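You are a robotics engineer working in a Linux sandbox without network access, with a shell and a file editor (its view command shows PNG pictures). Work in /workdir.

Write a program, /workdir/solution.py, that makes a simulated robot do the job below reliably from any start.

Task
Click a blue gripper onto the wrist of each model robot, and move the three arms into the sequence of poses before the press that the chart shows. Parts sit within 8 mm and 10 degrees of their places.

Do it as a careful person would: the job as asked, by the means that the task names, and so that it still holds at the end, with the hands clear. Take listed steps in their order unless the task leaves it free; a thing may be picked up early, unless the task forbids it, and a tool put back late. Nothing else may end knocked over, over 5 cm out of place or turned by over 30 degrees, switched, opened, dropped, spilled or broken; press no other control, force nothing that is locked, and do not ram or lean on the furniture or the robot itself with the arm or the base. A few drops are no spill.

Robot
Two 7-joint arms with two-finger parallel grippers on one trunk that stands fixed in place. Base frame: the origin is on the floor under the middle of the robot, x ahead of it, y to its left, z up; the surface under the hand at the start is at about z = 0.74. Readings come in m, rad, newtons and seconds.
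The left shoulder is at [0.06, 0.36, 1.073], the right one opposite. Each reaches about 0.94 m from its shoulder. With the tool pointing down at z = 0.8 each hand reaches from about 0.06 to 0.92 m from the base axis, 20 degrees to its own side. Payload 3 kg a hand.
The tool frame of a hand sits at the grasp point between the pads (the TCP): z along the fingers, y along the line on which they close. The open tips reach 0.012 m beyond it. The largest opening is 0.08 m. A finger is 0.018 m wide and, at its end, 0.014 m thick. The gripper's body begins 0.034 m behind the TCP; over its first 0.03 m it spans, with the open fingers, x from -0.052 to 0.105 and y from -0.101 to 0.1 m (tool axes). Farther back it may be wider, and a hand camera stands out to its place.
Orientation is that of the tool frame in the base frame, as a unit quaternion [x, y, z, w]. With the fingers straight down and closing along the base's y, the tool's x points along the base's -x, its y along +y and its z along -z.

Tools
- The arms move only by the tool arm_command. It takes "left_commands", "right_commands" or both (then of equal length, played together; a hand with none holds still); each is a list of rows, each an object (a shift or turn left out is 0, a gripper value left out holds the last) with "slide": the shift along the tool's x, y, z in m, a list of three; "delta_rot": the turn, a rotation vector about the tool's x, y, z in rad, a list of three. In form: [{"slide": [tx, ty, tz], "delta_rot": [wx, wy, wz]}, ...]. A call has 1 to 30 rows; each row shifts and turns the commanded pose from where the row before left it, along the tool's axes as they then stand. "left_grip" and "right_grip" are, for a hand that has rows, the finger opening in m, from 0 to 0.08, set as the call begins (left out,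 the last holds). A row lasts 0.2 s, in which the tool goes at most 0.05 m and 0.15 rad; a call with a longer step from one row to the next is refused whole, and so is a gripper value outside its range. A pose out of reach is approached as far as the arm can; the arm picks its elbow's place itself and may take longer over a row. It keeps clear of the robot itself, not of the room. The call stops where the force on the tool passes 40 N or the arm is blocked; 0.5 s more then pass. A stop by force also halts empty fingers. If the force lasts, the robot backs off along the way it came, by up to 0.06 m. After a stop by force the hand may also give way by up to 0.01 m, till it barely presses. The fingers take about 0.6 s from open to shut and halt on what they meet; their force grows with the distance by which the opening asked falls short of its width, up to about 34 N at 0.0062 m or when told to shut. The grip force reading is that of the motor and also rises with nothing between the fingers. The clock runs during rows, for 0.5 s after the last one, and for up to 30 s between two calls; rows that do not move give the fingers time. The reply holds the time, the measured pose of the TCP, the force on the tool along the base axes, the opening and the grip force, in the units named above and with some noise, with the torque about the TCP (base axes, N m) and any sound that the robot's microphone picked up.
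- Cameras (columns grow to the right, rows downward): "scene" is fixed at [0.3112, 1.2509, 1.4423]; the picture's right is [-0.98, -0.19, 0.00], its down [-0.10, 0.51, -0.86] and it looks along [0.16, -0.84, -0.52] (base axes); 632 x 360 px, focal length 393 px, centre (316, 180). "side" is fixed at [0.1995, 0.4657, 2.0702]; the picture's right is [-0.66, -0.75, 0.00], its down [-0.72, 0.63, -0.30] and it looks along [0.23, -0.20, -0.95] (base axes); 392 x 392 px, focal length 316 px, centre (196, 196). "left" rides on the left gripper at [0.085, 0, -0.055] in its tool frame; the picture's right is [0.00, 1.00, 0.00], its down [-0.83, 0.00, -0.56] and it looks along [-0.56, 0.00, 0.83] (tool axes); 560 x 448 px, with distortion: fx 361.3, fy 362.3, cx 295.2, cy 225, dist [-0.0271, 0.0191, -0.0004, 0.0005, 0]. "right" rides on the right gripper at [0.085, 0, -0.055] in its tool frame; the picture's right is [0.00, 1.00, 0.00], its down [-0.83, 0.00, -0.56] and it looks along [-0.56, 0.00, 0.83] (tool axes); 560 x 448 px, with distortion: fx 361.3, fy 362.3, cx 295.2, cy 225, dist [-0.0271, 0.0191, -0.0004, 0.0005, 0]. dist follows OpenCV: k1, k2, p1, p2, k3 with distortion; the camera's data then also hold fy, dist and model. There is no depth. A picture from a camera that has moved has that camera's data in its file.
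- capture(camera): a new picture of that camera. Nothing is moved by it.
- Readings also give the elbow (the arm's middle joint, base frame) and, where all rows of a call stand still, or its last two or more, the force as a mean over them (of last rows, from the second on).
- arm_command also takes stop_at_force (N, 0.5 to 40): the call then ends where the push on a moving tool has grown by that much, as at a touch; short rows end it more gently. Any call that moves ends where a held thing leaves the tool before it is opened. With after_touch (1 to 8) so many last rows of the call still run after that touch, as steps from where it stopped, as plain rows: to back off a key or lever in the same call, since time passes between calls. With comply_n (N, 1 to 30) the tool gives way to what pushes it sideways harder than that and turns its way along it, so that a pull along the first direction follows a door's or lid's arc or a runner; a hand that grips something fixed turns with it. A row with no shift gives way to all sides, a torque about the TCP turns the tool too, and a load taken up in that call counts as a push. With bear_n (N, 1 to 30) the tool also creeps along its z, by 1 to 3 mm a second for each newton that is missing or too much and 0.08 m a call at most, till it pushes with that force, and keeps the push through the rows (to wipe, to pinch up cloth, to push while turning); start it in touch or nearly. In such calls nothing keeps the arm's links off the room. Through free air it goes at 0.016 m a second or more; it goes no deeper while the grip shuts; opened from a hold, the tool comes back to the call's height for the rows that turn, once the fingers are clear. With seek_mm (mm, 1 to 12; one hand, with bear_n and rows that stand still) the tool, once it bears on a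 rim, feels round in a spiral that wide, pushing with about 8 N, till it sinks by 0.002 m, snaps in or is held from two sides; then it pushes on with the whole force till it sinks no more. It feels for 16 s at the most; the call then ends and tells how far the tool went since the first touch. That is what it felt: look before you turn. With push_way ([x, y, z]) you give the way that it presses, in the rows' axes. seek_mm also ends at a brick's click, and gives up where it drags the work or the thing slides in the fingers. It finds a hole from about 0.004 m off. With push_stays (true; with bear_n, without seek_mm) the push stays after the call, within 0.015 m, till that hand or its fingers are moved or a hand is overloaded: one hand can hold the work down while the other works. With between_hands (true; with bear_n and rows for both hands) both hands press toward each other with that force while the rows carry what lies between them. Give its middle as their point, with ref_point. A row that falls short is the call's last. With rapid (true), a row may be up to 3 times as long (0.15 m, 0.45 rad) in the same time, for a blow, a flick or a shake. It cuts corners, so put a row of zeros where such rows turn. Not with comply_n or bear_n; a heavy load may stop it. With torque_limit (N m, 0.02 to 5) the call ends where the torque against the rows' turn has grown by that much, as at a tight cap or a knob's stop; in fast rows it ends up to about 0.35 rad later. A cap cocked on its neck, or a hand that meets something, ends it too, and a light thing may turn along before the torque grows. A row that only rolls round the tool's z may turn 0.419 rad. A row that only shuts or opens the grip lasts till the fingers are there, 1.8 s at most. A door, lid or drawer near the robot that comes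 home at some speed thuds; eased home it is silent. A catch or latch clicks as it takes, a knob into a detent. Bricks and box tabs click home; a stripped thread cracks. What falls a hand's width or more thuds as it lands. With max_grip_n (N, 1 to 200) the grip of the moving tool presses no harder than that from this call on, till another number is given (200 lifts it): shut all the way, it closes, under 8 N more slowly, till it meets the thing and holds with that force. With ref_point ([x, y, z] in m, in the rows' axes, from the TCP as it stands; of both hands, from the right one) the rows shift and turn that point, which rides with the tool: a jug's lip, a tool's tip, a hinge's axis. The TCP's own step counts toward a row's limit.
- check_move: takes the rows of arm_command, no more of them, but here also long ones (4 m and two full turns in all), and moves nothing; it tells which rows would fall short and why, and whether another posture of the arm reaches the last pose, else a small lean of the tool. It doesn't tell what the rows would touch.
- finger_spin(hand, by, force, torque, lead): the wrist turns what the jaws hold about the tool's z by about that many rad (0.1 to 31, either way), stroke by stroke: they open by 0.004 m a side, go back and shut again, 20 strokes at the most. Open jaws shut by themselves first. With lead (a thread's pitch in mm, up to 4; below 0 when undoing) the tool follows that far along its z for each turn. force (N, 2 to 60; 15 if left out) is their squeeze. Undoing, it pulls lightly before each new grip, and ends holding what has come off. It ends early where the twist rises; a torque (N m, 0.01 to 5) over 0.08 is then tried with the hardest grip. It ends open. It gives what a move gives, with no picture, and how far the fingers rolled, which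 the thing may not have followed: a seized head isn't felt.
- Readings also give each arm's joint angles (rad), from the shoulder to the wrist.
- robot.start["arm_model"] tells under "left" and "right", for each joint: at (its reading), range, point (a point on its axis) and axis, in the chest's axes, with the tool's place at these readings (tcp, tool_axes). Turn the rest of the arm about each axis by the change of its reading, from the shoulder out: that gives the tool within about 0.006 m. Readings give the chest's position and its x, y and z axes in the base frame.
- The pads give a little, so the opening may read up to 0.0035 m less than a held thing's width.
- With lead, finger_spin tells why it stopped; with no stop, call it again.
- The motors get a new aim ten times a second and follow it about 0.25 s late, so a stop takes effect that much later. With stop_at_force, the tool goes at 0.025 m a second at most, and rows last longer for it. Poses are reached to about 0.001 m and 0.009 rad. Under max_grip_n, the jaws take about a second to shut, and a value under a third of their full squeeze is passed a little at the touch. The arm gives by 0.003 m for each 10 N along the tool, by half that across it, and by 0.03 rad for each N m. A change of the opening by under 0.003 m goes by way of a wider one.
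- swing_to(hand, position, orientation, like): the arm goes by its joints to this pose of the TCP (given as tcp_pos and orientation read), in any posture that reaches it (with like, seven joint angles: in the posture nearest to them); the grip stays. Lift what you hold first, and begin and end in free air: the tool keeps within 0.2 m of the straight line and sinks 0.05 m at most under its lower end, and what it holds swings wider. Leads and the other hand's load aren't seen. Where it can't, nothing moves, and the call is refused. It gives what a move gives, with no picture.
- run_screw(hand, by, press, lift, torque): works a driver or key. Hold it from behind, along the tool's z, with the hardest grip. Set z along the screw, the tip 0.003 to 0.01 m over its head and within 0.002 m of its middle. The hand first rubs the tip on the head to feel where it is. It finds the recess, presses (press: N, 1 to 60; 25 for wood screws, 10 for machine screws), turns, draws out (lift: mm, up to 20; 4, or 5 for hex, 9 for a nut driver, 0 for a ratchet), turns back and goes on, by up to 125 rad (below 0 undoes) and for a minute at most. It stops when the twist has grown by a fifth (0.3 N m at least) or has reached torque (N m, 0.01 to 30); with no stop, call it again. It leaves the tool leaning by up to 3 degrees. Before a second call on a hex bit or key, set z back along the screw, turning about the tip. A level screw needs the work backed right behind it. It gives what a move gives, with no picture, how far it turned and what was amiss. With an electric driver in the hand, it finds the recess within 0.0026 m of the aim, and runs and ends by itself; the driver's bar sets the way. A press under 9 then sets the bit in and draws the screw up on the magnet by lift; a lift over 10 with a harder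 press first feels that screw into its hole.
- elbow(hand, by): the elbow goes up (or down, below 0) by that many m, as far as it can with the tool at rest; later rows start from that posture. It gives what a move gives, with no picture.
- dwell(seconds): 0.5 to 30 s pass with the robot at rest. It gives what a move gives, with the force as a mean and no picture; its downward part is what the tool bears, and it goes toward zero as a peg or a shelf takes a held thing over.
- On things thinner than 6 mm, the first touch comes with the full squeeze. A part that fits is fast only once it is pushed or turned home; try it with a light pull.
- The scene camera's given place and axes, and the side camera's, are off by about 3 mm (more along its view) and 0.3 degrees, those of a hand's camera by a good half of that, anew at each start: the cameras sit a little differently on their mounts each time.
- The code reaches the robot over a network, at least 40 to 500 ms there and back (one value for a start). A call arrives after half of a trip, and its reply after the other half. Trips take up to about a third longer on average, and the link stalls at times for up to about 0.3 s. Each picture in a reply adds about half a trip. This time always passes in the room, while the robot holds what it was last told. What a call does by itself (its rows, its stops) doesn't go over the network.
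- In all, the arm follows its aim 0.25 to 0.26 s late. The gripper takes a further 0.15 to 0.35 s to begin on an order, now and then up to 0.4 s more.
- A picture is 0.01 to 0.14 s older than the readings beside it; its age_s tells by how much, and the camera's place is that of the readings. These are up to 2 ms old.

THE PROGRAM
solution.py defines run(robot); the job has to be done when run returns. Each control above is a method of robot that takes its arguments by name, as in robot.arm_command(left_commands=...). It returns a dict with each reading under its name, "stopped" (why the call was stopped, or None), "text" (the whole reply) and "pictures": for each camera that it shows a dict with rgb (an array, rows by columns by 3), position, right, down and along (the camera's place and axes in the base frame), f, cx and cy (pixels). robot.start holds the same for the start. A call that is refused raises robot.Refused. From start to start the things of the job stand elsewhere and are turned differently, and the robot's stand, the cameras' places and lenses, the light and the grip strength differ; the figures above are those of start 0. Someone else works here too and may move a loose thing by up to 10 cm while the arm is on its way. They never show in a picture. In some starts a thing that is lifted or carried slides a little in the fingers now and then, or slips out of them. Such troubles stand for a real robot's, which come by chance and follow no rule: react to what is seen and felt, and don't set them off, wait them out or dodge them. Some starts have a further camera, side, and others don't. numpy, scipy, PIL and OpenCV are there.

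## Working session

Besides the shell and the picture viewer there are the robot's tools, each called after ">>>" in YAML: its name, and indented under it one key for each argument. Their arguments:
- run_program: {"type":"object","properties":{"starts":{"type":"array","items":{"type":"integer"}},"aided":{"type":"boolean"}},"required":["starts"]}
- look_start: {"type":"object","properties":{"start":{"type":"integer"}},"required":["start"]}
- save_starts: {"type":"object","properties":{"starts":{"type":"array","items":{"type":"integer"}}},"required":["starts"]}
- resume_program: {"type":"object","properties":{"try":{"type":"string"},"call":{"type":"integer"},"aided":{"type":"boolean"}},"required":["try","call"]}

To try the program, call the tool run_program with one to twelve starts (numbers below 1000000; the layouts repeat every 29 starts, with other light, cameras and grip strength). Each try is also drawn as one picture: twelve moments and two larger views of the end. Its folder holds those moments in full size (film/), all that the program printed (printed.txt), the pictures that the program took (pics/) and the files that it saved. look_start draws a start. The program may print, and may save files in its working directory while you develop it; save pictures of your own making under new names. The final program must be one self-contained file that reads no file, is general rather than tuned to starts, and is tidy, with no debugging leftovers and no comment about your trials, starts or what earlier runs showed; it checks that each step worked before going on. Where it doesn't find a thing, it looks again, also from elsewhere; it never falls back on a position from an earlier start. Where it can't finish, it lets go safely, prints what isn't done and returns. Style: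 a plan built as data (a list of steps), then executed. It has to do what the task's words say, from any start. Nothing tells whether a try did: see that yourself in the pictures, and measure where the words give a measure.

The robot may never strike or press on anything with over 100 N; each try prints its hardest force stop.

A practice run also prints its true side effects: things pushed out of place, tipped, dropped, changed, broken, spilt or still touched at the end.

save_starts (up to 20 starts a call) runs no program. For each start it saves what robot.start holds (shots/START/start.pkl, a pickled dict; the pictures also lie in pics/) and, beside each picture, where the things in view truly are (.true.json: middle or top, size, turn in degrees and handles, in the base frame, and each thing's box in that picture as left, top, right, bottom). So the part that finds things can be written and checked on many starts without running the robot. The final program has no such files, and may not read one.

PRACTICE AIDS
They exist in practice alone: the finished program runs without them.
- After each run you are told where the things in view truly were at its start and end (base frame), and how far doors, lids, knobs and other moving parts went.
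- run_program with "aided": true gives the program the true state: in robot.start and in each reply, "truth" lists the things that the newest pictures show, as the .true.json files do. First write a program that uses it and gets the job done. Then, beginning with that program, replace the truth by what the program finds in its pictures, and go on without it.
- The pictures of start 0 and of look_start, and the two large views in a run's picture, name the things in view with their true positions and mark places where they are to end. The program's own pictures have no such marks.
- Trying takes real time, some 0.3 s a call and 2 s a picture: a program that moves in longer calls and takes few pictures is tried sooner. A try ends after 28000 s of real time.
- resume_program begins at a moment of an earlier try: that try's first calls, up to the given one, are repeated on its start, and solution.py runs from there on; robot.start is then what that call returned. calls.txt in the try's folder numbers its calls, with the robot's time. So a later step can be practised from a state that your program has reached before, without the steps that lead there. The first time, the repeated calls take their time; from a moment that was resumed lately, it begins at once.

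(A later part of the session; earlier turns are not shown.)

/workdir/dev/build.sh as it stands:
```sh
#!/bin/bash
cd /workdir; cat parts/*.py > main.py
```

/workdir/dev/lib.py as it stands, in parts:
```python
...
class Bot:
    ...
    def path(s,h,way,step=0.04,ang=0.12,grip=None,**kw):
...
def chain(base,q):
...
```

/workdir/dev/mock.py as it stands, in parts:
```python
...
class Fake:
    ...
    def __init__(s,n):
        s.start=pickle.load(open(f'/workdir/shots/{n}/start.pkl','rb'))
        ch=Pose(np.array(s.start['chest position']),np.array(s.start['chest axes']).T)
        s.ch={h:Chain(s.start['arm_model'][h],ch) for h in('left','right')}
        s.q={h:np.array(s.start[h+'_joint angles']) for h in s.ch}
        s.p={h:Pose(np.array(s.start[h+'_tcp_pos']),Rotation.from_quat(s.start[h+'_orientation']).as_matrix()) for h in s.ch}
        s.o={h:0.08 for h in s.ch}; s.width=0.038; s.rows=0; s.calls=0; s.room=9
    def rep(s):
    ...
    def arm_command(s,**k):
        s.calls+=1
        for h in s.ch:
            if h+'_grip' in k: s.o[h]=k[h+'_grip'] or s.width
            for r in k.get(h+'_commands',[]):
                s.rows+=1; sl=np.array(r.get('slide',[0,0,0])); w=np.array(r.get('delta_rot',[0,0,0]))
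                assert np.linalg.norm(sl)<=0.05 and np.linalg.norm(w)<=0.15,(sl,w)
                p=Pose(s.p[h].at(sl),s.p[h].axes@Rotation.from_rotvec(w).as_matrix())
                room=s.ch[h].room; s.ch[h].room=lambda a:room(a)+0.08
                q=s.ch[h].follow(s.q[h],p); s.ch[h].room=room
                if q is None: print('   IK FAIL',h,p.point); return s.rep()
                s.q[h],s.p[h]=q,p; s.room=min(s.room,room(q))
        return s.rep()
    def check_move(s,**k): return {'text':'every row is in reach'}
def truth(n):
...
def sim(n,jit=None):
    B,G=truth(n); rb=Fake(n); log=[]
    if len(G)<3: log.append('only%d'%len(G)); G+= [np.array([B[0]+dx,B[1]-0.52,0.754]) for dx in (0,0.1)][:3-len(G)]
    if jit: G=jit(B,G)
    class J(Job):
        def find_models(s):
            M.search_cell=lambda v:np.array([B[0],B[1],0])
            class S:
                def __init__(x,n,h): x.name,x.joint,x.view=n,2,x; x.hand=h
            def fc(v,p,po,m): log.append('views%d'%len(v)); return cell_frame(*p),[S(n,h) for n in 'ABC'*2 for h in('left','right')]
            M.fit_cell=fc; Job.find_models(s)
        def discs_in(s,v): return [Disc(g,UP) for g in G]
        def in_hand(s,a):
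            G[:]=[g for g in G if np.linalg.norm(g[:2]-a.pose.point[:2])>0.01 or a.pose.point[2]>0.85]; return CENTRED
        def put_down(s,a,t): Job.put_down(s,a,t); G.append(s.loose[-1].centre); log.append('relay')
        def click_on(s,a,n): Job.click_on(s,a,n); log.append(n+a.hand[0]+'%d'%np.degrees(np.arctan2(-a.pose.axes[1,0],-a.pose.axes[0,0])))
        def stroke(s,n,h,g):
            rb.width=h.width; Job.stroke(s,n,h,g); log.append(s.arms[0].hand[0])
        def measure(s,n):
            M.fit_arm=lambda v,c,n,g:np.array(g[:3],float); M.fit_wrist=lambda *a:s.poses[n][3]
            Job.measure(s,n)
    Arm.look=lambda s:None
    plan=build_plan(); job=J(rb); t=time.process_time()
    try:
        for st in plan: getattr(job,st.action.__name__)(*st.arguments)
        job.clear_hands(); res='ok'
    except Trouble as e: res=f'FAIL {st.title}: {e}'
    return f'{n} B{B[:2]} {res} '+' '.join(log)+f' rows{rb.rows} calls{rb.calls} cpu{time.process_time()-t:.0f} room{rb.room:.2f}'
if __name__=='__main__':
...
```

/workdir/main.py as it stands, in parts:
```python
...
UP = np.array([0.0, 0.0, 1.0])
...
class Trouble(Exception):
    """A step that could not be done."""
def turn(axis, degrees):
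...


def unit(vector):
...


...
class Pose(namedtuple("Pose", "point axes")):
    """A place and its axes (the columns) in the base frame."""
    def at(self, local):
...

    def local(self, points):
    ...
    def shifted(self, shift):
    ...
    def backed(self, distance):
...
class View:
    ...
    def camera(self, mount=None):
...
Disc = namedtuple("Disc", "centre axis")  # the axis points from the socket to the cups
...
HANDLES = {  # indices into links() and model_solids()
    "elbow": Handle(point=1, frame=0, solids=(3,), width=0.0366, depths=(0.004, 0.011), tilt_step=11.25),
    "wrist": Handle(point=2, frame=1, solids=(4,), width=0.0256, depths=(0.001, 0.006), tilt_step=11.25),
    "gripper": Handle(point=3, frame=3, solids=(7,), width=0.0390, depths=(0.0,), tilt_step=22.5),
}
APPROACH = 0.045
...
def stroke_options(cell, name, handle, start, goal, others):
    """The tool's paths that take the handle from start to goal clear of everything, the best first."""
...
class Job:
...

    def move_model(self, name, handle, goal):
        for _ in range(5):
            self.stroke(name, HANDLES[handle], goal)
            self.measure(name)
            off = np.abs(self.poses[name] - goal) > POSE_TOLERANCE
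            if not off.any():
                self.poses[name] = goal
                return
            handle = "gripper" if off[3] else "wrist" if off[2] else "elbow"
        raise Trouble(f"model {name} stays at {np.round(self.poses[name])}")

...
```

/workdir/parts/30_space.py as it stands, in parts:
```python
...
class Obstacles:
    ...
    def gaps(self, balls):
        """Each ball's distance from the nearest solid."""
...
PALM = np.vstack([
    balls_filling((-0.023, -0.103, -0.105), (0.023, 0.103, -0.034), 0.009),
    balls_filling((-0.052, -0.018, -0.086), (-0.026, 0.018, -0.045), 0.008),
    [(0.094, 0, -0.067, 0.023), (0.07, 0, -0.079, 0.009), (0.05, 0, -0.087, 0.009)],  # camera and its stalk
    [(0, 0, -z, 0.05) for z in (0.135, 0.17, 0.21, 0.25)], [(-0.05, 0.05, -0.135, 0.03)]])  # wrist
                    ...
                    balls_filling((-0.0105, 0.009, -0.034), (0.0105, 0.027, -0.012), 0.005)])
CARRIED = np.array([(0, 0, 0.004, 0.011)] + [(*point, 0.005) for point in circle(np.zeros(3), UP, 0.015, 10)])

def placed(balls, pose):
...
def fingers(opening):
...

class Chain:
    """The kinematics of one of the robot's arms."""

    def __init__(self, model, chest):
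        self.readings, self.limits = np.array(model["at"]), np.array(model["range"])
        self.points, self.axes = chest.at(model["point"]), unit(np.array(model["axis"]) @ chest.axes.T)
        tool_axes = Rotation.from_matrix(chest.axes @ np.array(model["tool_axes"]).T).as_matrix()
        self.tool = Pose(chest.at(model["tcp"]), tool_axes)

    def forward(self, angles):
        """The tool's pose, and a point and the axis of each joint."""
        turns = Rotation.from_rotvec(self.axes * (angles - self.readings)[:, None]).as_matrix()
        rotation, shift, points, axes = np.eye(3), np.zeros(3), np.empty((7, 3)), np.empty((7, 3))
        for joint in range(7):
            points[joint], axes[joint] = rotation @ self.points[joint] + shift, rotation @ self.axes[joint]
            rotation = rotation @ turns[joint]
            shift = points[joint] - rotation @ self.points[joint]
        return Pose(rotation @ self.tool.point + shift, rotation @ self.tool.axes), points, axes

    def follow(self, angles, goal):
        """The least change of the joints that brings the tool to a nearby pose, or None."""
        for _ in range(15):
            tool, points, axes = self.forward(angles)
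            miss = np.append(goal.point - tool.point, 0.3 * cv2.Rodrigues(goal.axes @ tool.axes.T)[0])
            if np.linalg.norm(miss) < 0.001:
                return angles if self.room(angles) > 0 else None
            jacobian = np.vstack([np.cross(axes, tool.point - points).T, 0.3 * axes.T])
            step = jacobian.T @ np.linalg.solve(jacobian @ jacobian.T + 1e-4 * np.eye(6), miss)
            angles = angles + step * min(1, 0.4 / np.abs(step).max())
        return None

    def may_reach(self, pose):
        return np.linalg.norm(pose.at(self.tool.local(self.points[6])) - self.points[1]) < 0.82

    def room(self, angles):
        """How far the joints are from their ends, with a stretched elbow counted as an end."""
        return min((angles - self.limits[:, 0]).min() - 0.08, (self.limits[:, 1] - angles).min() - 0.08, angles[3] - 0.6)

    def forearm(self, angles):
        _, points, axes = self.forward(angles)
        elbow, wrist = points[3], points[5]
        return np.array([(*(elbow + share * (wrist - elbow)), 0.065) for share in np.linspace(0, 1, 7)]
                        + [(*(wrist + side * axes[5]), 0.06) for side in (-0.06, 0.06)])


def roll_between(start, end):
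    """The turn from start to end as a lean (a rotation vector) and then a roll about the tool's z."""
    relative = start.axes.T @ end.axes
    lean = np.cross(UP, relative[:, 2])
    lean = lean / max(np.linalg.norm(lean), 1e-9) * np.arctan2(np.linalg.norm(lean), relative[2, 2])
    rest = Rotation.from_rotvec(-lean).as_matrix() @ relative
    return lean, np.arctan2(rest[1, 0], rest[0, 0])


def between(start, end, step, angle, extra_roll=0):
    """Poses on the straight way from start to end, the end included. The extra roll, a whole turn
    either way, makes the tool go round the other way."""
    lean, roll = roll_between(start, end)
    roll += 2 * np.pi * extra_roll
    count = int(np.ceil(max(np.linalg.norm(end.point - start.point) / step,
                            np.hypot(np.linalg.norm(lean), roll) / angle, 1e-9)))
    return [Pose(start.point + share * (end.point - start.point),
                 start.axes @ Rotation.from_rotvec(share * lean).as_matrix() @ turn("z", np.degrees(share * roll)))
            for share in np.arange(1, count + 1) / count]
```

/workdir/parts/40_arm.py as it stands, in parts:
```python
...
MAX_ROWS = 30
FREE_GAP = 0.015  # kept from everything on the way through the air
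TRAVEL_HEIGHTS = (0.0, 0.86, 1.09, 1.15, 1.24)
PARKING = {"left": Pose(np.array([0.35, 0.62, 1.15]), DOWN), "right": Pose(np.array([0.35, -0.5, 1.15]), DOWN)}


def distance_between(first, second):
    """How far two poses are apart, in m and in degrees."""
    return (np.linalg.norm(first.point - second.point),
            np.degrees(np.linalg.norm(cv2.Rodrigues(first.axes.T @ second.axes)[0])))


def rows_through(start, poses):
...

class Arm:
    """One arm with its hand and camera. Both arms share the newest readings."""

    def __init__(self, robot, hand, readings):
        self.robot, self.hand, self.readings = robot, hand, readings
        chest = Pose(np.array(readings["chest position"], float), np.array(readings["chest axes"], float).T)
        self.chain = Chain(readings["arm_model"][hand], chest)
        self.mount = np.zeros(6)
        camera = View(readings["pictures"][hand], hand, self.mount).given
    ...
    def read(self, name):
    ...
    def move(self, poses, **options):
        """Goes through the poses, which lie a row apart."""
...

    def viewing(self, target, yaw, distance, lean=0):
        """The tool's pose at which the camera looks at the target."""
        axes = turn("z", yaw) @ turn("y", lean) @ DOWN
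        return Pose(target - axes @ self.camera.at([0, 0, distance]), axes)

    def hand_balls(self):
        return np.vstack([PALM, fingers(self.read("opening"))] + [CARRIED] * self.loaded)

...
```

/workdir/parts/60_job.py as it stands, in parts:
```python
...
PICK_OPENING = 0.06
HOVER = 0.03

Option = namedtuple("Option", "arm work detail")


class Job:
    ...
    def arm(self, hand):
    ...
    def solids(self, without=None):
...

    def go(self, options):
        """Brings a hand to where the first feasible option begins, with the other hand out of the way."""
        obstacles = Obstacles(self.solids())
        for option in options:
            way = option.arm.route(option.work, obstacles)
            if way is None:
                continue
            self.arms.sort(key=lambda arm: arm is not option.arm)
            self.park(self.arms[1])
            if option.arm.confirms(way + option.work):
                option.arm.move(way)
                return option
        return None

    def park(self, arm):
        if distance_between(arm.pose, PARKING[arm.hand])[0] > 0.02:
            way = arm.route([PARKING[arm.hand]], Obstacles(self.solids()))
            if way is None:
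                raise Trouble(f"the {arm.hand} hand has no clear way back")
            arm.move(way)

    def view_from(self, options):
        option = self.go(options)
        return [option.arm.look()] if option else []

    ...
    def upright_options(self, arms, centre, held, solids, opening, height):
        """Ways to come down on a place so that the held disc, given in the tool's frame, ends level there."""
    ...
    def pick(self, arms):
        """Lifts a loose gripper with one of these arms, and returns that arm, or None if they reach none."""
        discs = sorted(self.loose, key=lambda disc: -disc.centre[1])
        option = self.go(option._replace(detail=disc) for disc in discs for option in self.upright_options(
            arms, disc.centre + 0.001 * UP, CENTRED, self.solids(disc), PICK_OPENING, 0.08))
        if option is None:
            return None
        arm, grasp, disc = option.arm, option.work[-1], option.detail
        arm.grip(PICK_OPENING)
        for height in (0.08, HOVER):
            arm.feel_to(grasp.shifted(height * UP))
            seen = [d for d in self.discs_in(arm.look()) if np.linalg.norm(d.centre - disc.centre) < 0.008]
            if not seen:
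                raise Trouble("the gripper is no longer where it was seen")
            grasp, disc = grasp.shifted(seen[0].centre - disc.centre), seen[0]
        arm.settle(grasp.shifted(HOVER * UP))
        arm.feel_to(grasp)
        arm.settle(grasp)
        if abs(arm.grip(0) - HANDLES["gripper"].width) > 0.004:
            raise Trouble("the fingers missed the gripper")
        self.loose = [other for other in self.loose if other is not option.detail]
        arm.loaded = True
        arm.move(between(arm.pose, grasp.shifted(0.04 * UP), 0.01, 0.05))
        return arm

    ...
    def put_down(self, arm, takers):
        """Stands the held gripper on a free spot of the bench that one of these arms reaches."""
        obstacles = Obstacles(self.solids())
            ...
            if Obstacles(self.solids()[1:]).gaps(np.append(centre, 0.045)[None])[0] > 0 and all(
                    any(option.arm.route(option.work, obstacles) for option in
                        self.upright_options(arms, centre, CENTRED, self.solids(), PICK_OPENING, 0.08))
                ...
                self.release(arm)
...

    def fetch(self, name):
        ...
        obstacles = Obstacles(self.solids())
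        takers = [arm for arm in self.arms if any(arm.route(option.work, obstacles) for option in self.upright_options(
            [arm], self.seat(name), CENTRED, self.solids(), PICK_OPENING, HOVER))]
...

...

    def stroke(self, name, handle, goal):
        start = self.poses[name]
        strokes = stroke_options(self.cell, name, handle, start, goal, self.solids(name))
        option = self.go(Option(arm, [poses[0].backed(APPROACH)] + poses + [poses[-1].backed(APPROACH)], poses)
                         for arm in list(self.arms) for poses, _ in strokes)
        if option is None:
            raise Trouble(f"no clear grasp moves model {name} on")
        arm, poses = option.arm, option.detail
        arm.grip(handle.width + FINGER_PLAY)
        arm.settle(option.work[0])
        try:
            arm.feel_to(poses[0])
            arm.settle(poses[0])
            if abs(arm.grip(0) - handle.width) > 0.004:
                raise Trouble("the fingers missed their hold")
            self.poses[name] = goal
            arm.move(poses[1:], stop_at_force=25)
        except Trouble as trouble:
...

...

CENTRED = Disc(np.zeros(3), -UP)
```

View /workdir/v/a.png

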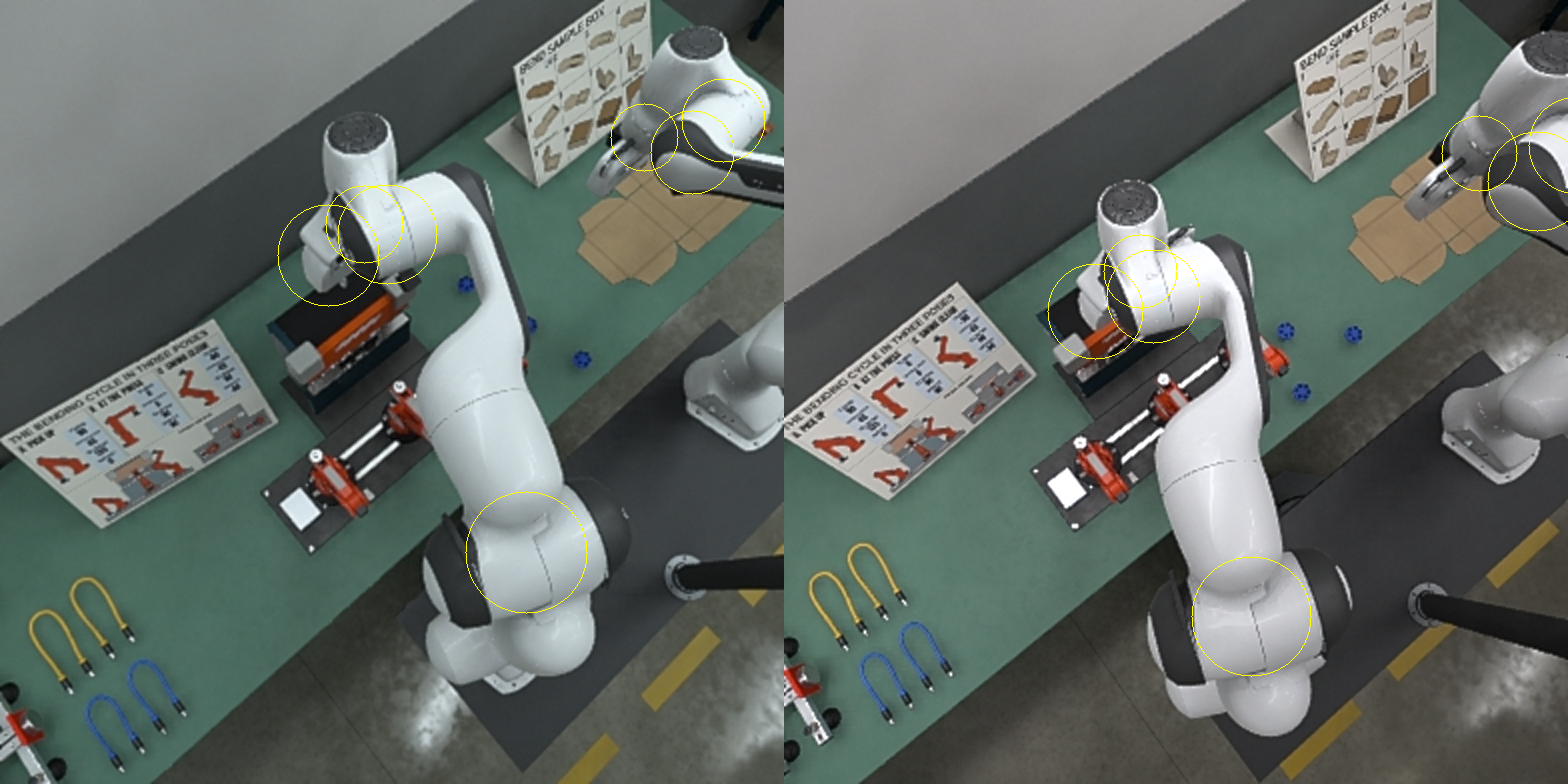

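```bash
cd /workdir; python3 - <<'E'
p='parts/30_space.py'; s=open(p).read()
i=s.index('class Chain:'); j=s.index('def roll_between')
s=s[:i]+'''class Chain:
    """The kinematics of one of the robot's arms. The left one is the mirror image of the right."""

    def __init__(self, model, chest):
        self.readings, self.limits = np.array(model["at"]), np.array(model["range"])
        self.points, self.axes = chest.at(model["point"]), unit(np.array(model["axis"]) @ chest.axes.T)
        tool_axes = Rotation.from_matrix(chest.axes @ np.array(model["tool_axes"]).T).as_matrix()
        self.tool = Pose(chest.at(model["tcp"]), tool_axes)
        self.shoulder, self.mirror = self.points[1], np.sign(self.axes[0, 2])

    def forward(self, angles):
        """The tool's pose, and a point and the axis of each joint."""
        turns = Rotation.from_rotvec(self.axes * (angles - self.readings)[:, None]).as_matrix()
        rotation, shift, points, axes = np.eye(3), np.zeros(3), np.empty((7, 3)), np.empty((7, 3))
        for joint in range(7):
            points[joint], axes[joint] = rotation @ self.points[joint] + shift, rotation @ self.axes[joint]
            rotation = rotation @ turns[joint]
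            shift = points[joint] - rotation @ self.points[joint]
        return Pose(rotation @ self.tool.point + shift, rotation @ self.tool.axes), points, axes

    def follow(self, angles, goal, free=1):
        """The least change of the free joints that brings the tool to the goal, or None."""
        for _ in range(20):
            tool, points, axes = self.forward(angles)
            miss = np.append(goal.point - tool.point, 0.3 * cv2.Rodrigues(goal.axes @ tool.axes.T)[0])
            if np.linalg.norm(miss) < 0.001:
                return angles
            jacobian = np.vstack([np.cross(axes, tool.point - points).T, 0.3 * axes.T]) * free
            step = jacobian.T @ np.linalg.solve(jacobian @ jacobian.T + 1e-4 * np.eye(6), miss)
            angles = angles + step * min(1, 0.4 / np.abs(step).max())
        return None

    def posture(self, goal, swivel):
        """Joints that reach the goal with the elbow up and the third joint at this swivel, or None."""
        x, y, _ = goal.point - self.shoulder
        seed = np.array([self.mirror * np.arctan2(y, x) - swivel, 0, swivel, 1.9, 0, 1.25, 0])
        seed[6] = self.mirror * roll_between(self.forward(seed)[0], goal)[1]
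        angles = self.follow(seed, goal, free=np.arange(7) != 2)
        if angles is not None:
            lowest = self.limits[6].mean() - np.pi
            angles[6] = (angles[6] - lowest) % (2 * np.pi) + lowest
        return angles

    def may_reach(self, pose):
        return np.linalg.norm(pose.backed(0.207).point - self.shoulder) < 0.81

    def room(self, angles):
        """How far the joints are from their ends, with a stretched elbow counted as an end."""
        return min((angles - self.limits[:, 0]).min(), (self.limits[:, 1] - angles).min(), angles[3] - 0.55)

    def forearm(self, angles):
        _, points, axes = self.forward(angles)
        balls = [(*(points[5] + self.mirror * (inward * axes[5] - back * axes[4])), radius)
                 for inward, back, radius in FOREARM_BALLS]
        return np.array(balls + [(*(points[3] + side * axes[3]), 0.07) for side in (-0.06, 0.06)])


'''+s[j:]
s=s.replace('''CARRIED = ''','''FOREARM_BALLS = ((-0.01, 0, 0.055), (0.04, 0, 0.055), (0.08, 0, 0.058), (0.09, 0.05, 0.05), (0.08, 0.11, 0.048),
                 (0.05, 0.17, 0.055), (0.01, 0.22, 0.065), (0, 0.28, 0.065), (0, 0.34, 0.065))  # inward, back, radius
CARRIED = ''')
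open(p,'w').write(s)

p='parts/40_arm.py'; s=open(p).read()
i=s.index('    def hand_balls')
s=s[:i]+'''    def is_clear(self, start, way, obstacles):
        """Whether the hand keeps its distance on the way, or at least the distance it has at the ends."""
        hand = np.vstack([PALM, fingers(self.read("opening"))] + [CARRIED] * self.loaded)
        ends = [obstacles.gaps(placed(hand, pose)) - 0.003 for pose in (start, way[-1])]
        needed = np.minimum(np.minimum(*ends), FREE_GAP)
        return all(np.all(obstacles.gaps(placed(hand, pose)) >= needed) for pose in way[:-1])

    def trace(self, angles, poses, obstacles, room):
        """The joints after following the poses, or None if they near their ends or the forearm nears a thing."""
        gap = min(obstacles.gaps(self.chain.forearm(angles)).min() - 0.002, FREE_GAP)
        room = min(room, self.chain.room(angles) - 0.02)
        for pose in poses:
            angles = self.chain.follow(angles, pose)
            if angles is None or self.chain.room(angles) < room or obstacles.gaps(self.chain.forearm(angles)).min() < gap:
                return None
        return angles

    def way(self, start, angles, work, obstacles, room=JOINT_ROOM):
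        """Rows from the start to the first pose of the work, and the joints after the work, or None."""
        for way in ways_between(start, work[0]):
            if self.is_clear(start, way, obstacles):
                end = self.trace(angles, way + work, obstacles, room)
                if end is not None:
                    return way, end
        return None

    def above(self, pose):
        """Poses high over this one, from straight above to drawn in toward the shoulder."""
        top = pose.shifted(max(SKY_Z - pose.point[2], 0) * UP)
        inward = unit((self.chain.shoulder - pose.point) * (1, 1, 0))
        return [top.shifted(pull * inward) for pull in (0, 0.12, 0.24, -0.1) if self.chain.may_reach(top.shifted(pull * inward))]

    def descent(self, work, obstacles):
        """A pose high up with a fresh posture, and the rows from there to the work, or None."""
        if not all(map(self.chain.may_reach, work)):
            return None
        for swivel in SWIVELS:
            there = self.chain.posture(work[-1], swivel)
            if there is None or self.chain.room(there) < JOINT_ROOM or obstacles.gaps(self.chain.forearm(there)).min() < FREE_GAP:
                continue
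            for top in self.above(work[0]):
                angles = self.trace(there, work[::-1] + between(work[0], top, 0.1, 1), Obstacles([]), JOINT_ROOM)
                found = None if angles is None else self.way(top, angles, work, obstacles)
                if found:
                    return top, angles, found[0]
        return None

    def route(self, work, obstacles):
        """How to come to the first pose of the work so that the arm can go through the others too: by
        rows alone if that keeps a good posture, else up, by a swing into a fresh posture, and down."""
        if not all(map(self.chain.may_reach, work)):
            return None
        start, angles = self.pose, self.read("joint angles")
        if distance_between(start, work[0])[1] < 100:
            found = self.way(start, angles, work, obstacles)
            if found and (abs(found[1][2]) < 0.7 or distance_between(start, work[0])[0] < 0.05):
                return Route([], None, None, found[0])
        descent = self.descent(work, obstacles)
        for top in self.above(start) if descent else ():
            rise = self.way(start, angles, [top], obstacles, room=0.02)
            if rise:
                return Route(rise[0], *descent)
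        return None

    def travel(self, route, work):
        """Goes along the route, unless the robot's own check finds a part of it or of the work out of reach."""
        if route.top is not None:
            if distance_between(self.pose, route.rise[-1])[0] > 0.01:
                self.move(route.rise)
            try:
                self.readings.update(self.robot.swing_to(
                    hand=self.hand, position=route.top.point.tolist(), like=route.angles.tolist(),
                    orientation=Rotation.from_matrix(route.top.axes).as_quat().tolist()))
            except self.robot.Refused:
                return False
            if self.readings["stopped"] or distance_between(self.pose, route.top)[0] > 0.014:
                raise Trouble(f"the {self.hand} hand did not arrive ({self.readings['stopped'] or 'it fell short'})")
        poses = route.way + work
        stride = len(poses) // (MAX_ROWS - 1) + 1
        rows = rows_through(self.pose, poses[stride - 1::stride] + poses[-1:])
        if "fall short" in self.robot.check_move(**{f"{self.hand}_commands": rows})["text"]:
            return False
        self.move(route.way)
        return True


'''
s=s.replace('''TRAVEL_HEIGHTS = (0.0, 0.86, 1.09, 1.15, 1.24)
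''','''JOINT_ROOM = 0.12
TRAVEL_HEIGHTS = (0.86, 1.02, 1.11, 1.18)
SKY_Z = 1.18  # above this the tool is clear of everything on the bench, even in a swing
SWIVELS = (0, 0.5, -0.5)
''')
s=s.replace('''[0.35, 0.62, 1.15]''','''[0.35, 0.62, SKY_Z]''').replace('[0.35, -0.5, 1.15]','[0.35, -0.5, SKY_Z]')
s=s.replace('''def distance_between''','''Route = namedtuple("Route", "rise top angles way")


def distance_between''').replace('DOWN)}\n\n\nRoute','DOWN)}\n\nRoute')
s=s.replace('''class Arm:''','''def ways_between(start, goal):
    """Ways by rows, the shortest first: straight, or up, across and down."""
    yield between(start, goal, 0.03, 0.1)
    lifts = dict.fromkeys(tuple(max(height - pose.point[2], 0) for pose in (start, goal)) for height in TRAVEL_HEIGHTS)
    for first, second in filter(any, lifts):
        stops = [start, start.shifted(first * UP), goal.shifted(second * UP), goal]
        yield [pose for a, b in zip(stops, stops[1:]) for pose in between(a, b, 0.03, 0.1)]


class Arm:''')
s=s.replace('''self.trace(there, work[::-1] + between(work[0], top, 0.1, 1), Obstacles([]), JOINT_ROOM)''','''self.chain.posture(top, swivel)''')
s=s.replace('''                found = None if angles is None else self.way(top, angles, work, obstacles)
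                if found:
                    return top, angles, found[0]
''','''                if angles is not None and self.chain.room(angles) > JOINT_ROOM:
                    found = self.way(top, angles, work, obstacles)
                    if found:
                        return top, angles, found[0]
''')
open(p,'w').write(s)

p='parts/30_space.py'; s=open(p).read()
i=s.index('def between(')
s=s[:i]+'''def between(start, end, step, angle):
    """Poses on the straight way from start to end, the end included."""
    lean, roll = roll_between(start, end)
    count = int(np.ceil(max(np.linalg.norm(end.point - start.point) / step,
                            np.hypot(np.linalg.norm(lean), roll) / angle, 1e-9)))
    return [Pose(start.point + share * (end.point - start.point),
                 start.axes @ Rotation.from_rotvec(share * lean).as_matrix() @ turn("z", np.degrees(share * roll)))
            for share in np.arange(1, count + 1) / count]


'''
open(p,'w').write(s)

p='parts/60_job.py'; s=open(p).read()
i=s.index('    def go(self'); j=s.index('    def view_from')
s=s[:i]+'''    def go(self, options):
        """Brings a hand to where the first feasible option begins, with the other hand out of the way."""
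        obstacles = Obstacles(self.solids())
        for option in options:
            route = option.arm.route(option.work, obstacles)
            if route is not None:
                self.arms.sort(key=lambda arm: arm is not option.arm)
                self.park(self.arms[1])
                if option.arm.travel(route, option.work):
                    return option
        return None

    def park(self, arm):
        if distance_between(arm.pose, PARKING[arm.hand])[0] > 0.02:
            route = arm.route([PARKING[arm.hand]], Obstacles(self.solids()))
            if route is None or not arm.travel(route, []):
                raise Trouble(f"the {arm.hand} hand has no clear way back")

'''+s[j:]
s=s.replace('''        option = self.go(option._replace(detail=disc) for disc in discs for option in self.upright_options(
            arms, disc.centre + 0.001 * UP, CENTRED, self.solids(disc), PICK_OPENING, 0.08))
''','''        option = self.go(option._replace(detail=disc) for holds in HOLDS for disc in discs for held in holds
                         for option in self.upright_options(arms, disc.centre, held, self.solids(disc), PICK_OPENING, 0.08))
''')
s=s.replace('''

CENTRED = Disc(np.zeros(3), -UP)
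''','')
s=s.replace('''HOVER = 0.03
''','''HOVER = 0.03
CENTRED = Disc(0.001 * UP, -UP)  # in the tool's frame
HOLDS = [[CENTRED]] + [[Disc(0.0025 * UP, turn("y", side * lean) @ -UP) for side in (-1, 1)] for lean in (22.5, 35)]
''')
s=s.replace('''                    any(option.arm.route(option.work, obstacles) for option in''','''                    any(option.arm.descent(option.work, obstacles) for option in''')
s=s.replace('if any(arm.route(option.work, obstacles) for option','if any(arm.descent(option.work, obstacles) for option')
open(p,'w').write(s)

p='dev/mock.py'; s=open(p).read()
s=s.replace('''                room=s.ch[h].room; s.ch[h].room=lambda a:room(a)+0.08
                q=s.ch[h].follow(s.q[h],p); s.ch[h].room=room
                if q is None: print''','''                room=s.ch[h].room
                q=s.ch[h].follow(s.q[h],p)
                if q is None or room(q)<0: print''')
s=s.replace('''    def check_move''','''    def swing_to(s,hand,position,orientation,like):
        s.swings+=1; s.q[hand]=np.array(like); s.p[hand]=Pose(np.array(position),Rotation.from_quat(orientation).as_matrix()); return s.rep()
    def check_move''').replace('s.calls=0;','s.calls=0; s.swings=0;').replace('calls{rb.calls}','calls{rb.calls} sw{rb.swings}')
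s=s.replace('''G[:]=[g for g in G if np.linalg.norm(g[:2]-a.pose.point[:2])>0.01 or a.pose.point[2]>0.85]; return CENTRED''','''return s.H
        def pick(s,arms):
            rb.width=0.038; a=Job.pick(s,arms)
            if a:
                g=min(G,key=lambda g:np.linalg.norm(g-a.pose.point)); G[:]=[x for x in G if x is not g]
                s.H=Disc(a.pose.local(g+0.04*UP),a.pose.axes[2]); t=np.degrees(np.arctan2(s.H.axis[0],-s.H.axis[2]))
                if abs(t)>1: log.append('lean%d'%t)
            return a''')
open(p,'w').write(s)
E
sed -i 's/    def viewing(self/    def viewing(self/' parts/40_arm.py; dev/build.sh; export OMP_NUM_THREADS=1 OPENBLAS_NUM_THREADS=1; time python3 dev/mock.py 0 1 4 6 | uniq
```

```text
0 B[0.45, 0.215] ok views8 Al75 Bl-44 Cl-90 l l l l l l l l r l l rows1660 calls198 sw30 cpu12 room0.13
1 B[0.45, 0.465] FAIL move model B by its elbow to (0, 0, 90, 90): no clear grasp moves model B on views8 Al75 Bl-135 lean22 Cl-45 l l l l l l l l rows1216 calls149 sw21 cpu9 room0.12
4 B[0.6, 0.115] ok views8 Al59 Br0 Cr0 l l l l l l l l l l l rows1954 calls195 sw18 cpu10 room0.04
6 B[0.5, 0.165] ok views8 lean22 Al-30 Br-15 Cr0 l l l l l l l l l l l rows1893 calls202 sw25 cpu14 room0.09
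real	0m26.590s
user	0m44.330s
sys	0m0.223s
```

```bash
cd /workdir; cat > dev/why.py <<'E'
import sys; sys.path.insert(0,'/workdir/dev')
import mock; from mock import *
n=int(sys.argv[1])
go=Job.go
def go2(s,options):
    options=list(options); r=go(s,options)
    if r is None and len(options)<200:
        ob=Obstacles(s.solids()); print('go failed',len(options))
        for o in options[:int(sys.argv[2]) if len(sys.argv)>2 else 14]:
            c=o.arm.chain; out=[]
            for p in (o.work[0],o.work[-1]):
                q=c.posture(p,0)
                out.append('none' if q is None else f'{q.round(2)} room{c.room(q):.2f} gap{ob.gaps(c.forearm(q)).min():.3f}')
            print(' ',o.arm.hand,o.work[0].point,o.work[0].axes[:,2].round(2),*out)
    return r
Job.go=go2
print(sim(n))
E
export OMP_NUM_THREADS=1 OPENBLAS_NUM_THREADS=1; python3 dev/why.py 1 | cut -c1-250
```

```text
go failed 4
  left [0.534 0.661 1.112] [ 0.  0. -1.] [-0.56  0.01  0.    1.94 -0.    1.18 -3.71] room-0.06 gap0.224 [-0.56  0.01  0.    1.94 -0.    1.18 -3.71] room-0.06 gap0.224
  left [0.581 0.661 1.084] [-0.26  0.   -0.97] [-0.48  0.3   0.    1.6  -0.12  1.48 -3.6 ] room0.05 gap0.190 [-0.48  0.3   0.    1.6  -0.12  1.48 -3.6 ] room0.05 gap0.190
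  right [0.532 0.662 1.112] [ 0.  0. -1.] none none
  right [0.579 0.662 1.084] [-0.26  0.   -0.97] none none
go failed 4
  left [0.519 0.613 1.112] [ 0.  0. -1.] [-0.5  -0.1   0.    2.08 -0.    1.16  2.03] room0.05 gap0.230 [-0.5  -0.1   0.    2.08 -0.    1.16  2.03] room0.05 gap0.230
  left [0.558 0.586 1.084] [-0.21  0.15 -0.97] [-0.35  0.07  0.    1.92 -0.22  1.3   2.25] room-0.18 gap0.180 [-0.35  0.07  0.    1.92 -0.22  1.3   2.25] room-0.18 gap0.180
  right [0.518 0.614 1.112] [ 0.  0. -1.] none none
  right [0.556 0.587 1.084] [-0.21  0.15 -0.97] none none
go failed 4
  left [0.534 0.664 1.112] [ 0.  0. -1.] [-0.57  0.02  0.    1.94 -0.    1.19 -3.71] room-0.06 gap0.224 [-0.57  0.02  0.    1.94 -0.    1.19 -3.71] room-0.06 gap0.224
  left [0.581 0.664 1.084] [-0.26  0.   -0.97] [-0.49  0.31  0.    1.59 -0.12  1.48 -3.6 ] room0.04 gap0.190 [-0.49  0.31  0.    1.59 -0.12  1.48 -3.6 ] room0.04 gap0.190
  right [0.532 0.665 1.112] [ 0.  0. -1.] none none
  right [0.579 0.665 1.084] [-0.26  0.   -0.97] none none
go failed 4
  left [0.519 0.616 1.112] [ 0.  0. -1.] [-0.51 -0.09  0.    2.07 -0.    1.16  2.02] room0.05 gap0.230 [-0.51 -0.09  0.    2.07 -0.    1.16  2.02] room0.05 gap0.230
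  left [0.558 0.589 1.084] [-0.21  0.15 -0.97] [-0.36  0.08  0.    1.92 -0.22  1.3   2.25] room-0.17 gap0.180 [-0.36  0.08  0.    1.92 -0.22  1.3   2.25] room-0.17 gap0.180
  right [0.518 0.617 1.112] [ 0.  0. -1.] none none
  right [0.556 0.59  1.084] [-0.21  0.15 -0.97] none none
go failed 4
  left [0.534 0.709 1.112] [ 0.  0. -1.] [-0.63  0.1   0.    1.84 -0.    1.21 -3.78] room-0.13 gap0.222 [-0.63  0.1   0.    1.84 -0.    1.21 -3.78] room-0.13 gap0.222
  left [0.581 0.709 1.084] [-0.26  0.   -0.97] [-0.55  0.38  0.    1.48 -0.13  1.5  -3.66] room-0.02 gap0.188 [-0.55  0.38  0.    1.48 -0.13  1.5  -3.66] room-0.02 gap0.188
  right [0.532 0.71  1.112] [ 0.  0. -1.] none none
  right [0.579 0.71  1.084] [-0.26  0.   -0.97] none none
go failed 4
  left [0.534 0.729 1.112] [ 0.  0. -1.] [-0.66  0.13  0.    1.79 -0.    1.22 -3.8 ] room-0.15 gap0.221 [-0.66  0.13  0.    1.79 -0.    1.22 -3.8 ] room-0.15 gap0.221
  left [0.581 0.729 1.084] [-0.26  0.   -0.97] [-0.57  0.42  0.    1.42 -0.14  1.52 -3.69] room-0.04 gap0.188 [-0.57  0.42  0.    1.42 -0.14  1.52 -3.69] room-0.04 gap0.188
  right [0.532 0.73  1.112] [ 0.  0. -1.] none none
  right [0.579 0.73  1.084] [-0.26  0.   -0.97] none none
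go failed 30
  left [0.338 0.465 0.964] [ 0.56  0.   -0.83] [-0.27 -0.9   0.    3.3   0.73  0.23 -0.94] room-0.26 gap0.185 [-0.24 -0.21  0.    2.45 -0.05  1.09 -0.21] room0.58 gap0.160
  left [0.334 0.465 0.969] [ 0.56  0.   -0.83] [-0.31 -0.97  0.    3.31  0.65  0.29 -0.89] room-0.28 gap0.190 [-0.24 -0.22  0.    2.44 -0.05  1.11 -0.21] room0.60 gap0.167
  left [0.33  0.465 0.958] [ 0.71  0.   -0.71] [-0.15 -0.83  0.    3.21  1.8   0.11 -1.91] room-0.18 gap0.187 [-0.26 -0.35  0.    2.62 -0.    0.87 -0.26] room0.42 gap0.160
  left [0.326 0.465 0.962] [ 0.71  0.   -0.71] [-0.14 -0.94  0.    3.3   1.53  0.1  -1.62] room-0.26 gap0.196 [-0.26 -0.36  0.    2.61 -0.    0.89 -0.26] room0.43 gap0.166
  left [0.33  0.465 0.958] [ 0.71  0.   -0.71] [-0.15 -0.83  0.    3.21  1.8   0.11  1.24] room-0.18 gap0.187 [-0.26 -0.35  0.    2.62 -0.    0.87 -3.4 ] room0.24 gap0.160
  left [0.326 0.465 0.962] [ 0.71  0.   -0.71] [-0.14 -0.94  0.    3.3   1.53  0.1   1.52] room-0.26 gap0.196 [-0.26 -0.36  0.    2.61 -0.    0.89 -3.4 ] room0.24 gap0.166
  left [0.324 0.465 0.95 ] [ 0.83  0.   -0.56] [-0.33 -0.87  0.    3.25  2.17  0.34 -2.39] room-0.22 gap0.190 [-0.28 -0.47  0.    2.78  0.09  0.64 -0.35] room0.25 gap0.161
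  left [0.319 0.465 0.954] [ 0.83  0.   -0.56] [-0.31 -0.95  0.    3.28  2.1   0.3  -2.3 ] room-0.25 gap0.196 [-0.28 -0.49  0.    2.78  0.09  0.66 -0.34] room0.26 gap0.167
  left [0.324 0.465 0.95 ] [ 0.83  0.   -0.56] [-0.33 -0.87  0.    3.25  2.17  0.34  0.76] room-0.22 gap0.190 [-0.28 -0.47  0.    2.78  0.09  0.64 -3.49] room0.16 gap0.161
  left [0.319 0.465 0.954] [ 0.83  0.   -0.56] [-0.31 -0.95  0.    3.28  2.1   0.3   0.85] room-0.25 gap0.196 [-0.28 -0.49  0.    2.78  0.09  0.66 -3.49] room0.16 gap0.167
  left [0.344 0.465 0.975] [ 0.38  0.   -0.92] [-0.37 -0.87  0.    3.19  0.31  0.47 -0.62] room-0.15 gap0.192 [-0.21 -0.07  0.    2.27 -0.08  1.32 -0.18] room0.77 gap0.145
  left [0.32  0.465 0.942] [ 0.92  0.   -0.38] [-0.54 -0.88  0.    3.35  2.24  0.65 -2.58] room-0.31 gap0.191 [-0.27 -0.55  0.    2.93  0.27  0.4  -0.5 ] room0.11 gap0.163
  left [0.313 0.465 0.944] [ 0.92  0.   -0.38] [-0.53 -0.97  0.    3.38  2.19  0.61 -2.51] room-0.34 gap0.197 [-0.28 -0.58  0.    2.93  0.26  0.43 -0.5 ] room0.11 gap0.170
  left [0.32  0.465 0.942] [ 0.92  0.   -0.38] [-0.54 -0.88  0.    3.35  2.24  0.65  0.56] room-0.31 gap0.191 [-0.27 -0.55  0.    2.93  0.27  0.4  -3.64] room0.00 gap0.163
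1 B[0.45, 0.465] FAIL move model B by its elbow to (0, 0, 90, 90): no clear grasp moves model B on views8 Al75 Bl-135 lean22 Cl-45 l l l l l l l l rows1216 calls149 sw21 cpu11 room0.12
```

```bash
cd /workdir; python3 - <<'E'
p='parts/60_job.py'; s=open(p).read()
i=s.index('    def stroke(self'); j=s.index('        arm, poses = option.arm, option.detail')
s=s[:i]+'''    def stroke(self, name, handle, goal):
        """Takes the model toward the goal in one grasp: all the way if a grasp allows it, else a part."""
        start = np.array(self.poses[name], float)
        for share in (1, 1 / 2, 1 / 3):
            end = start + share * (goal - start)
            strokes = stroke_options(self.cell, name, handle, start, end, self.solids(name))
            option = self.go(Option(arm, [poses[0].backed(APPROACH)] + poses + [poses[-1].backed(APPROACH)], poses)
                             for arm in list(self.arms) for poses, _ in strokes)
            if option is not None:
                break
        else:
            raise Trouble(f"no clear grasp moves model {name} on")
'''+s[j:]
s=s.replace('''            self.poses[name] = goal
            arm.move(poses[1:]''','''            self.poses[name] = end
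            arm.move(poses[1:]''')
open(p,'w').write(s)
E
dev/build.sh; export OMP_NUM_THREADS=1 OPENBLAS_NUM_THREADS=1; time python3 dev/mock.py | uniq
```

```text
0 B[0.45, 0.215] ok views8 Al75 Bl-44 Cl-90 l l l l l l l l r l l rows1660 calls198 sw30 cpu13 room0.13
1 B[0.45, 0.465] FAIL move model B by its elbow to (0, 0, 90, 90): no clear grasp moves model B on views8 Al75 Bl-135 lean22 Cl-45 l l l l l l l l rows1216 calls149 sw21 cpu15 room0.12
2 B[0.5, 0.165] ok views8 Al180 Br45 Cl-90 l l l l l l l l l l l rows1902 calls201 sw24 cpu9 room0.09
3 B[0.6, 0.215] ok views8 Al59 lean22 Bl165 Cr0 l l l l l l l l l l l rows1780 calls202 sw27 cpu18 room0.11
4 B[0.6, 0.115] ok views8 Al59 Br0 Cr0 l l l l l l l l l l l rows1954 calls195 sw18 cpu10 room0.04
5 B[0.55, 0.215] ok views8 Al59 Br0 Cl-90 l l l l l l l l l l l rows1845 calls196 sw22 cpu10 room0.06
6 B[0.5, 0.165] ok views8 lean22 Al-30 Br-15 Cr0 l l l l l l l l l l l rows1893 calls202 sw25 cpu18 room0.09
7 B[0.5, 0.215] ok views8 Al59 Bl-135 Cr0 l l l l l l l l l l l rows1713 calls200 sw29 cpu12 room0.12
8 B[0.55, 0.215] ok views8 Al59 Bl-135 lean-22 Cl-59 l l l l l l l l l l l rows1837 calls206 sw27 cpu20 room0.14
9 B[0.55, 0.165] ok views8 Al45 Br0 Cl-90 l l l l l l l l l l l rows1960 calls197 sw20 cpu11 room0.10
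10 B[0.55, 0.165] ok views8 Al45 Br-29 lean22 Cl180 l l l l l l l l l l l rows1947 calls202 sw21 cpu15 room0.10
11 B[0.6, 0.215] ok views8 Al59 relay Bl-135 Cr0 l l l l l l l l l l l rows1923 calls212 sw26 cpu16 room0.11
12 B[0.45, 0.315] ok views8 Al75 Bl-135 Cl-89 l l l l l l l l r l l rows1616 calls199 sw32 cpu12 room0.12
13 B[0.55, 0.165] ok views8 Al44 Br0 Cl-90 l l l l l l l l l l l rows1944 calls198 sw21 cpu13 room0.10
14 B[0.45, 0.165] ok views8 Al44 Br44 Cl-90 l l l l l l l l r l l rows1875 calls200 sw25 cpu13 room0.13
15 B[0.45, 0.215] ok views8 Al75 Bl-44 Cr0 l l l l l l l l r l l rows1662 calls199 sw30 cpu12 room0.13
16 B[0.55, 0.215] ok views8 Al59 Bl-135 Cl-90 l l l l l l l l l l l rows1804 calls198 sw26 cpu9 room0.09
17 B[0.55, 0.265] ok views8 Al75 Bl-44 Cl-90 l l l l l l l l l l l rows1616 calls193 sw28 cpu10 room0.13
18 B[0.5, 0.115] ok views8 Al59 Br0 Cr0 l l l l l l l l l l l rows1877 calls201 sw24 cpu11 room0.12
19 B[0.45, 0.165] ok views8 Al-165 Bl-135 Cl-90 l l l l l l l l r l l rows1891 calls202 sw26 cpu13 room0.13
20 B[0.5, 0.115] ok views8 Al44 lean22 Bl150 lean22 Cr-14 l l l l l l l l l l l rows1866 calls206 sw28 cpu15 room0.12
21 B[0.5, 0.215] ok views8 Al59 Br44 Cr0 l l l l l l l l l l l rows1715 calls199 sw28 cpu13 room0.12
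22 B[0.5, 0.265] ok views8 Al59 Bl-135 lean22 Cl-119 l l l l l l l l r l l rows1630 calls197 sw30 cpu27 room0.12
23 B[0.55, 0.215] ok views8 Al-59 Bl-135 Cl-90 l l l l l l l l l l l rows1830 calls205 sw29 cpu14 room0.14
24 B[0.45, 0.115] ok views8 Ar29 Bl-135 Cr0 l l l l l l l l l l l rows1868 calls206 sw27 cpu13 room0.12
25 B[0.5, 0.315] ok views8 Al44 Bl-135 lean22 Cr-59 l l l l l l l l r l l rows1650 calls197 sw30 cpu14 room0.12
26 B[0.45, 0.265] ok views8 Al75 Bl-135 lean22 Cr-150 l l l l l l l l r l l rows1616 calls200 sw33 cpu14 room0.12
27 B[0.45, 0.215] ok views8 Al75 Br44 Cl-90 l l l l l l l l r l l rows1729 calls198 sw27 cpu13 room0.12
28 B[0.45, 0.115] ok views8 Ar0 Bl-135 Cr0 l l l l l l l l l l l rows1863 calls204 sw27 cpu14 room0.12
Gripper for B: the held gripper can't be brought to its place.
Gripper for C: the held gripper can't be brought to its place.
Gripper for A: the held gripper can't be brought to its place.
real	3m24.659s
user	6m38.479s
sys	0m0.302s
```

```bash
cd /workdir; python3 - <<'E'
p='parts/60_job.py'; s=open(p).read()
s=s.replace('''    def stroke(self, name, handle, goal):''','''    def stroke(self, name, part, goal):''')
s=s.replace('''        for share in (1, 1 / 2, 1 / 3):
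            end = start + share * (goal - start)
''','''        handles = list(HANDLES.values())[list(HANDLES).index(part):][:2]
        for handle, share in itertools.product(handles, (1, 1 / 2, 1 / 3)):
            end = start + share * (goal - start)
''')
s=s.replace('''    def move_model(self, name, handle, goal):
        for _ in range(5):
            self.stroke(name, HANDLES[handle], goal)''','''    def move_model(self, name, part, goal):
        for _ in range(6):
            self.stroke(name, part, goal)''').replace('''            handle = "gripper" if''','''            part = "gripper" if''')
open(p,'w').write(s)
p='dev/mock.py'; s=open(p).read()
s=s.replace('''rb.width=h.width; Job.stroke(s,n,h,g); log.append(s.arms[0].hand[0])''','''Job.stroke(s,n,h,g); log.append(s.arms[0].hand[0])''')
s=s.replace('''s.o[h]=k[h+'_grip'] or s.width''','''s.o[h]=k[h+'_grip'] or (0.038 if s.o[h]==0.06 else s.o[h]-0.018 if s.o[h]>0.04 else s.o[h])''')
open(p,'w').write(s)
E
cat > dev/tail.py <<'E'


# ---- development logging
import time as _time
np.set_printoptions(precision=4, suppress=True, linewidth=220)
_LOG = open("log.txt", "w"); _S = {"truth": [], "clock": 0, "n": 0, "pic": 0}
def _log(*a): print(f"[{_S['n']} t{_S['clock']:.0f}]", *a, file=_LOG, flush=True)
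class _Spy:
    def __init__(s, r): s._r = r; s.start = r.start; s.Refused = r.Refused
    def __getattr__(s, name):
        def call(**k):
            _S["n"] += 1
            try: rep = getattr(s._r, name)(**k)
            except s._r.Refused as e: _log("REFUSED", name, e); raise
            _S["clock"] = rep.get("clock", _S["clock"])
            if name == "capture": _S["pic"] += 1; _S["truth"] = rep.get("truth") or []
            extra = [l for l in rep["text"].split("\n") if not l.startswith(("left_", "right_", "chest", "clock", "left joints", "right joints"))]
            h = k.get("hand") or ("left" if "left_commands" in k else "right")
            if name == "check_move":
                if "every row" not in rep["text"]: _log("check", rep["text"][:300])
            elif name == "swing_to":
                d = np.abs(np.array(rep[h + "_joint angles"]) - k["like"]).max()
                if d > 0.1 or extra: _log("swing", h, "like off %.2f" % d, extra)
            elif name != "capture":
                F = np.array(rep[h + "_force"])
                if extra or rep["stopped"] or np.linalg.norm(F) > 5 or k.get(h + "_grip") == 0:
                    _log("  ", h, len(k.get(h + "_commands", [])), "rows", np.array(rep[h + "_tcp_pos"]), "F", F, "o", rep[h + "_opening"], rep["stopped"] or "", extra or "")
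            return rep
        return call
def _blues(): return [(np.array(t["centre"]), t["tilt"]) for t in _S["truth"] if "gripper" in t["name"]]
def _near(p):
    b = _blues()
    if not b: return ""
    c, t = min(b, key=lambda b: np.linalg.norm(b[0] - p)); return f"est-true {((p - c) * 1000).round(1)} tilt {t}"
def _joints(n):
    who = {"A": "left", "B": "middle", "C": "right"}[n]
    d = {t["name"].split()[3]: t["now"] for t in _S["truth"] if t["name"].startswith(who + " model")}
    return [d.get(k) for k in ("turret", "upper", "forearm", "wrist")]
def _wrap(name, after):
    f = getattr(Job, name)
    def g(s, *a):
        try: r = f(s, *a)
        except Trouble as e: _log("TROUBLE in", name, e); raise
        after(s, r, *a); return r
    setattr(Job, name, g)
_wrap("find_models", lambda s, r: _log("cell", s.cell.point, "yaw %.2f" % np.degrees(s.cell.axes[1, 0]), "loose", [d.centre for d in s.loose], [(a.hand, (a.mount * 1000).round(1)) for a in s.arms]))
_wrap("measure", lambda s, r, n: _log("measure", n, "pic", _S["pic"], np.round(s.poses[n], 1), _joints(n)))
_wrap("in_hand", lambda s, r, a: _log("in hand pic", _S["pic"], a.hand, (r.centre * 1000).round(1), "tilt %.1f" % np.degrees(np.arctan2(r.axis[0], -r.axis[2])), _near(a.pose.at(r.centre))))
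_wrap("pick", lambda s, r, a: _log("picked", r and r.hand))
_wrap("stroke", lambda s, r, n, h, g: _log("stroke", n, h, g, s.arms[0].hand))
_wrap("click_on", lambda s, r, a, n: _log("clicked", n, a.hand))
_wrap("put_down", lambda s, r, a, t: _log("put down", a.hand))
_di = Job.discs_in
def _discs_in(s, v):
    r = _di(s, v)
    if v.camera().point[2] < 0.95: _log("see pic", _S["pic"], [_near(d.centre) for d in r])
    return r
Job.discs_in = _discs_in
_run = run
def run(robot):
    _run(_Spy(robot)); _log("end cpu %.0f" % _time.process_time())
E
cat > dev/build.sh <<'E'
#!/bin/bash
cd /workdir; cat parts/*.py > main.py
if [ "$1" = dev ]; then cat main.py dev/tail.py > solution.py; fi
if [ "$1" = final ]; then cp main.py solution.py; fi
E
dev/build.sh dev; export OMP_NUM_THREADS=1 OPENBLAS_NUM_THREADS=1; time python3 dev/mock.py 1 3 | uniq; df -h . | tail -1
```

```text
1 B[0.45, 0.465] ok views8 Al75 Bl-135 lean22 Cl-45 l l l l l l l l l l l l rows1617 calls204 sw32 cpu20 room0.12
3 B[0.6, 0.215] ok views8 Al59 lean22 Bl165 Cr0 l l l l l l l l l l l rows1780 calls202 sw27 cpu16 room0.11
Gripper for B: the held gripper can't be brought to its place.
/dev/vda        252G  1.6G   80G   2% /
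real	0m20.969s
user	0m36.966s
sys	0m0.105s
```

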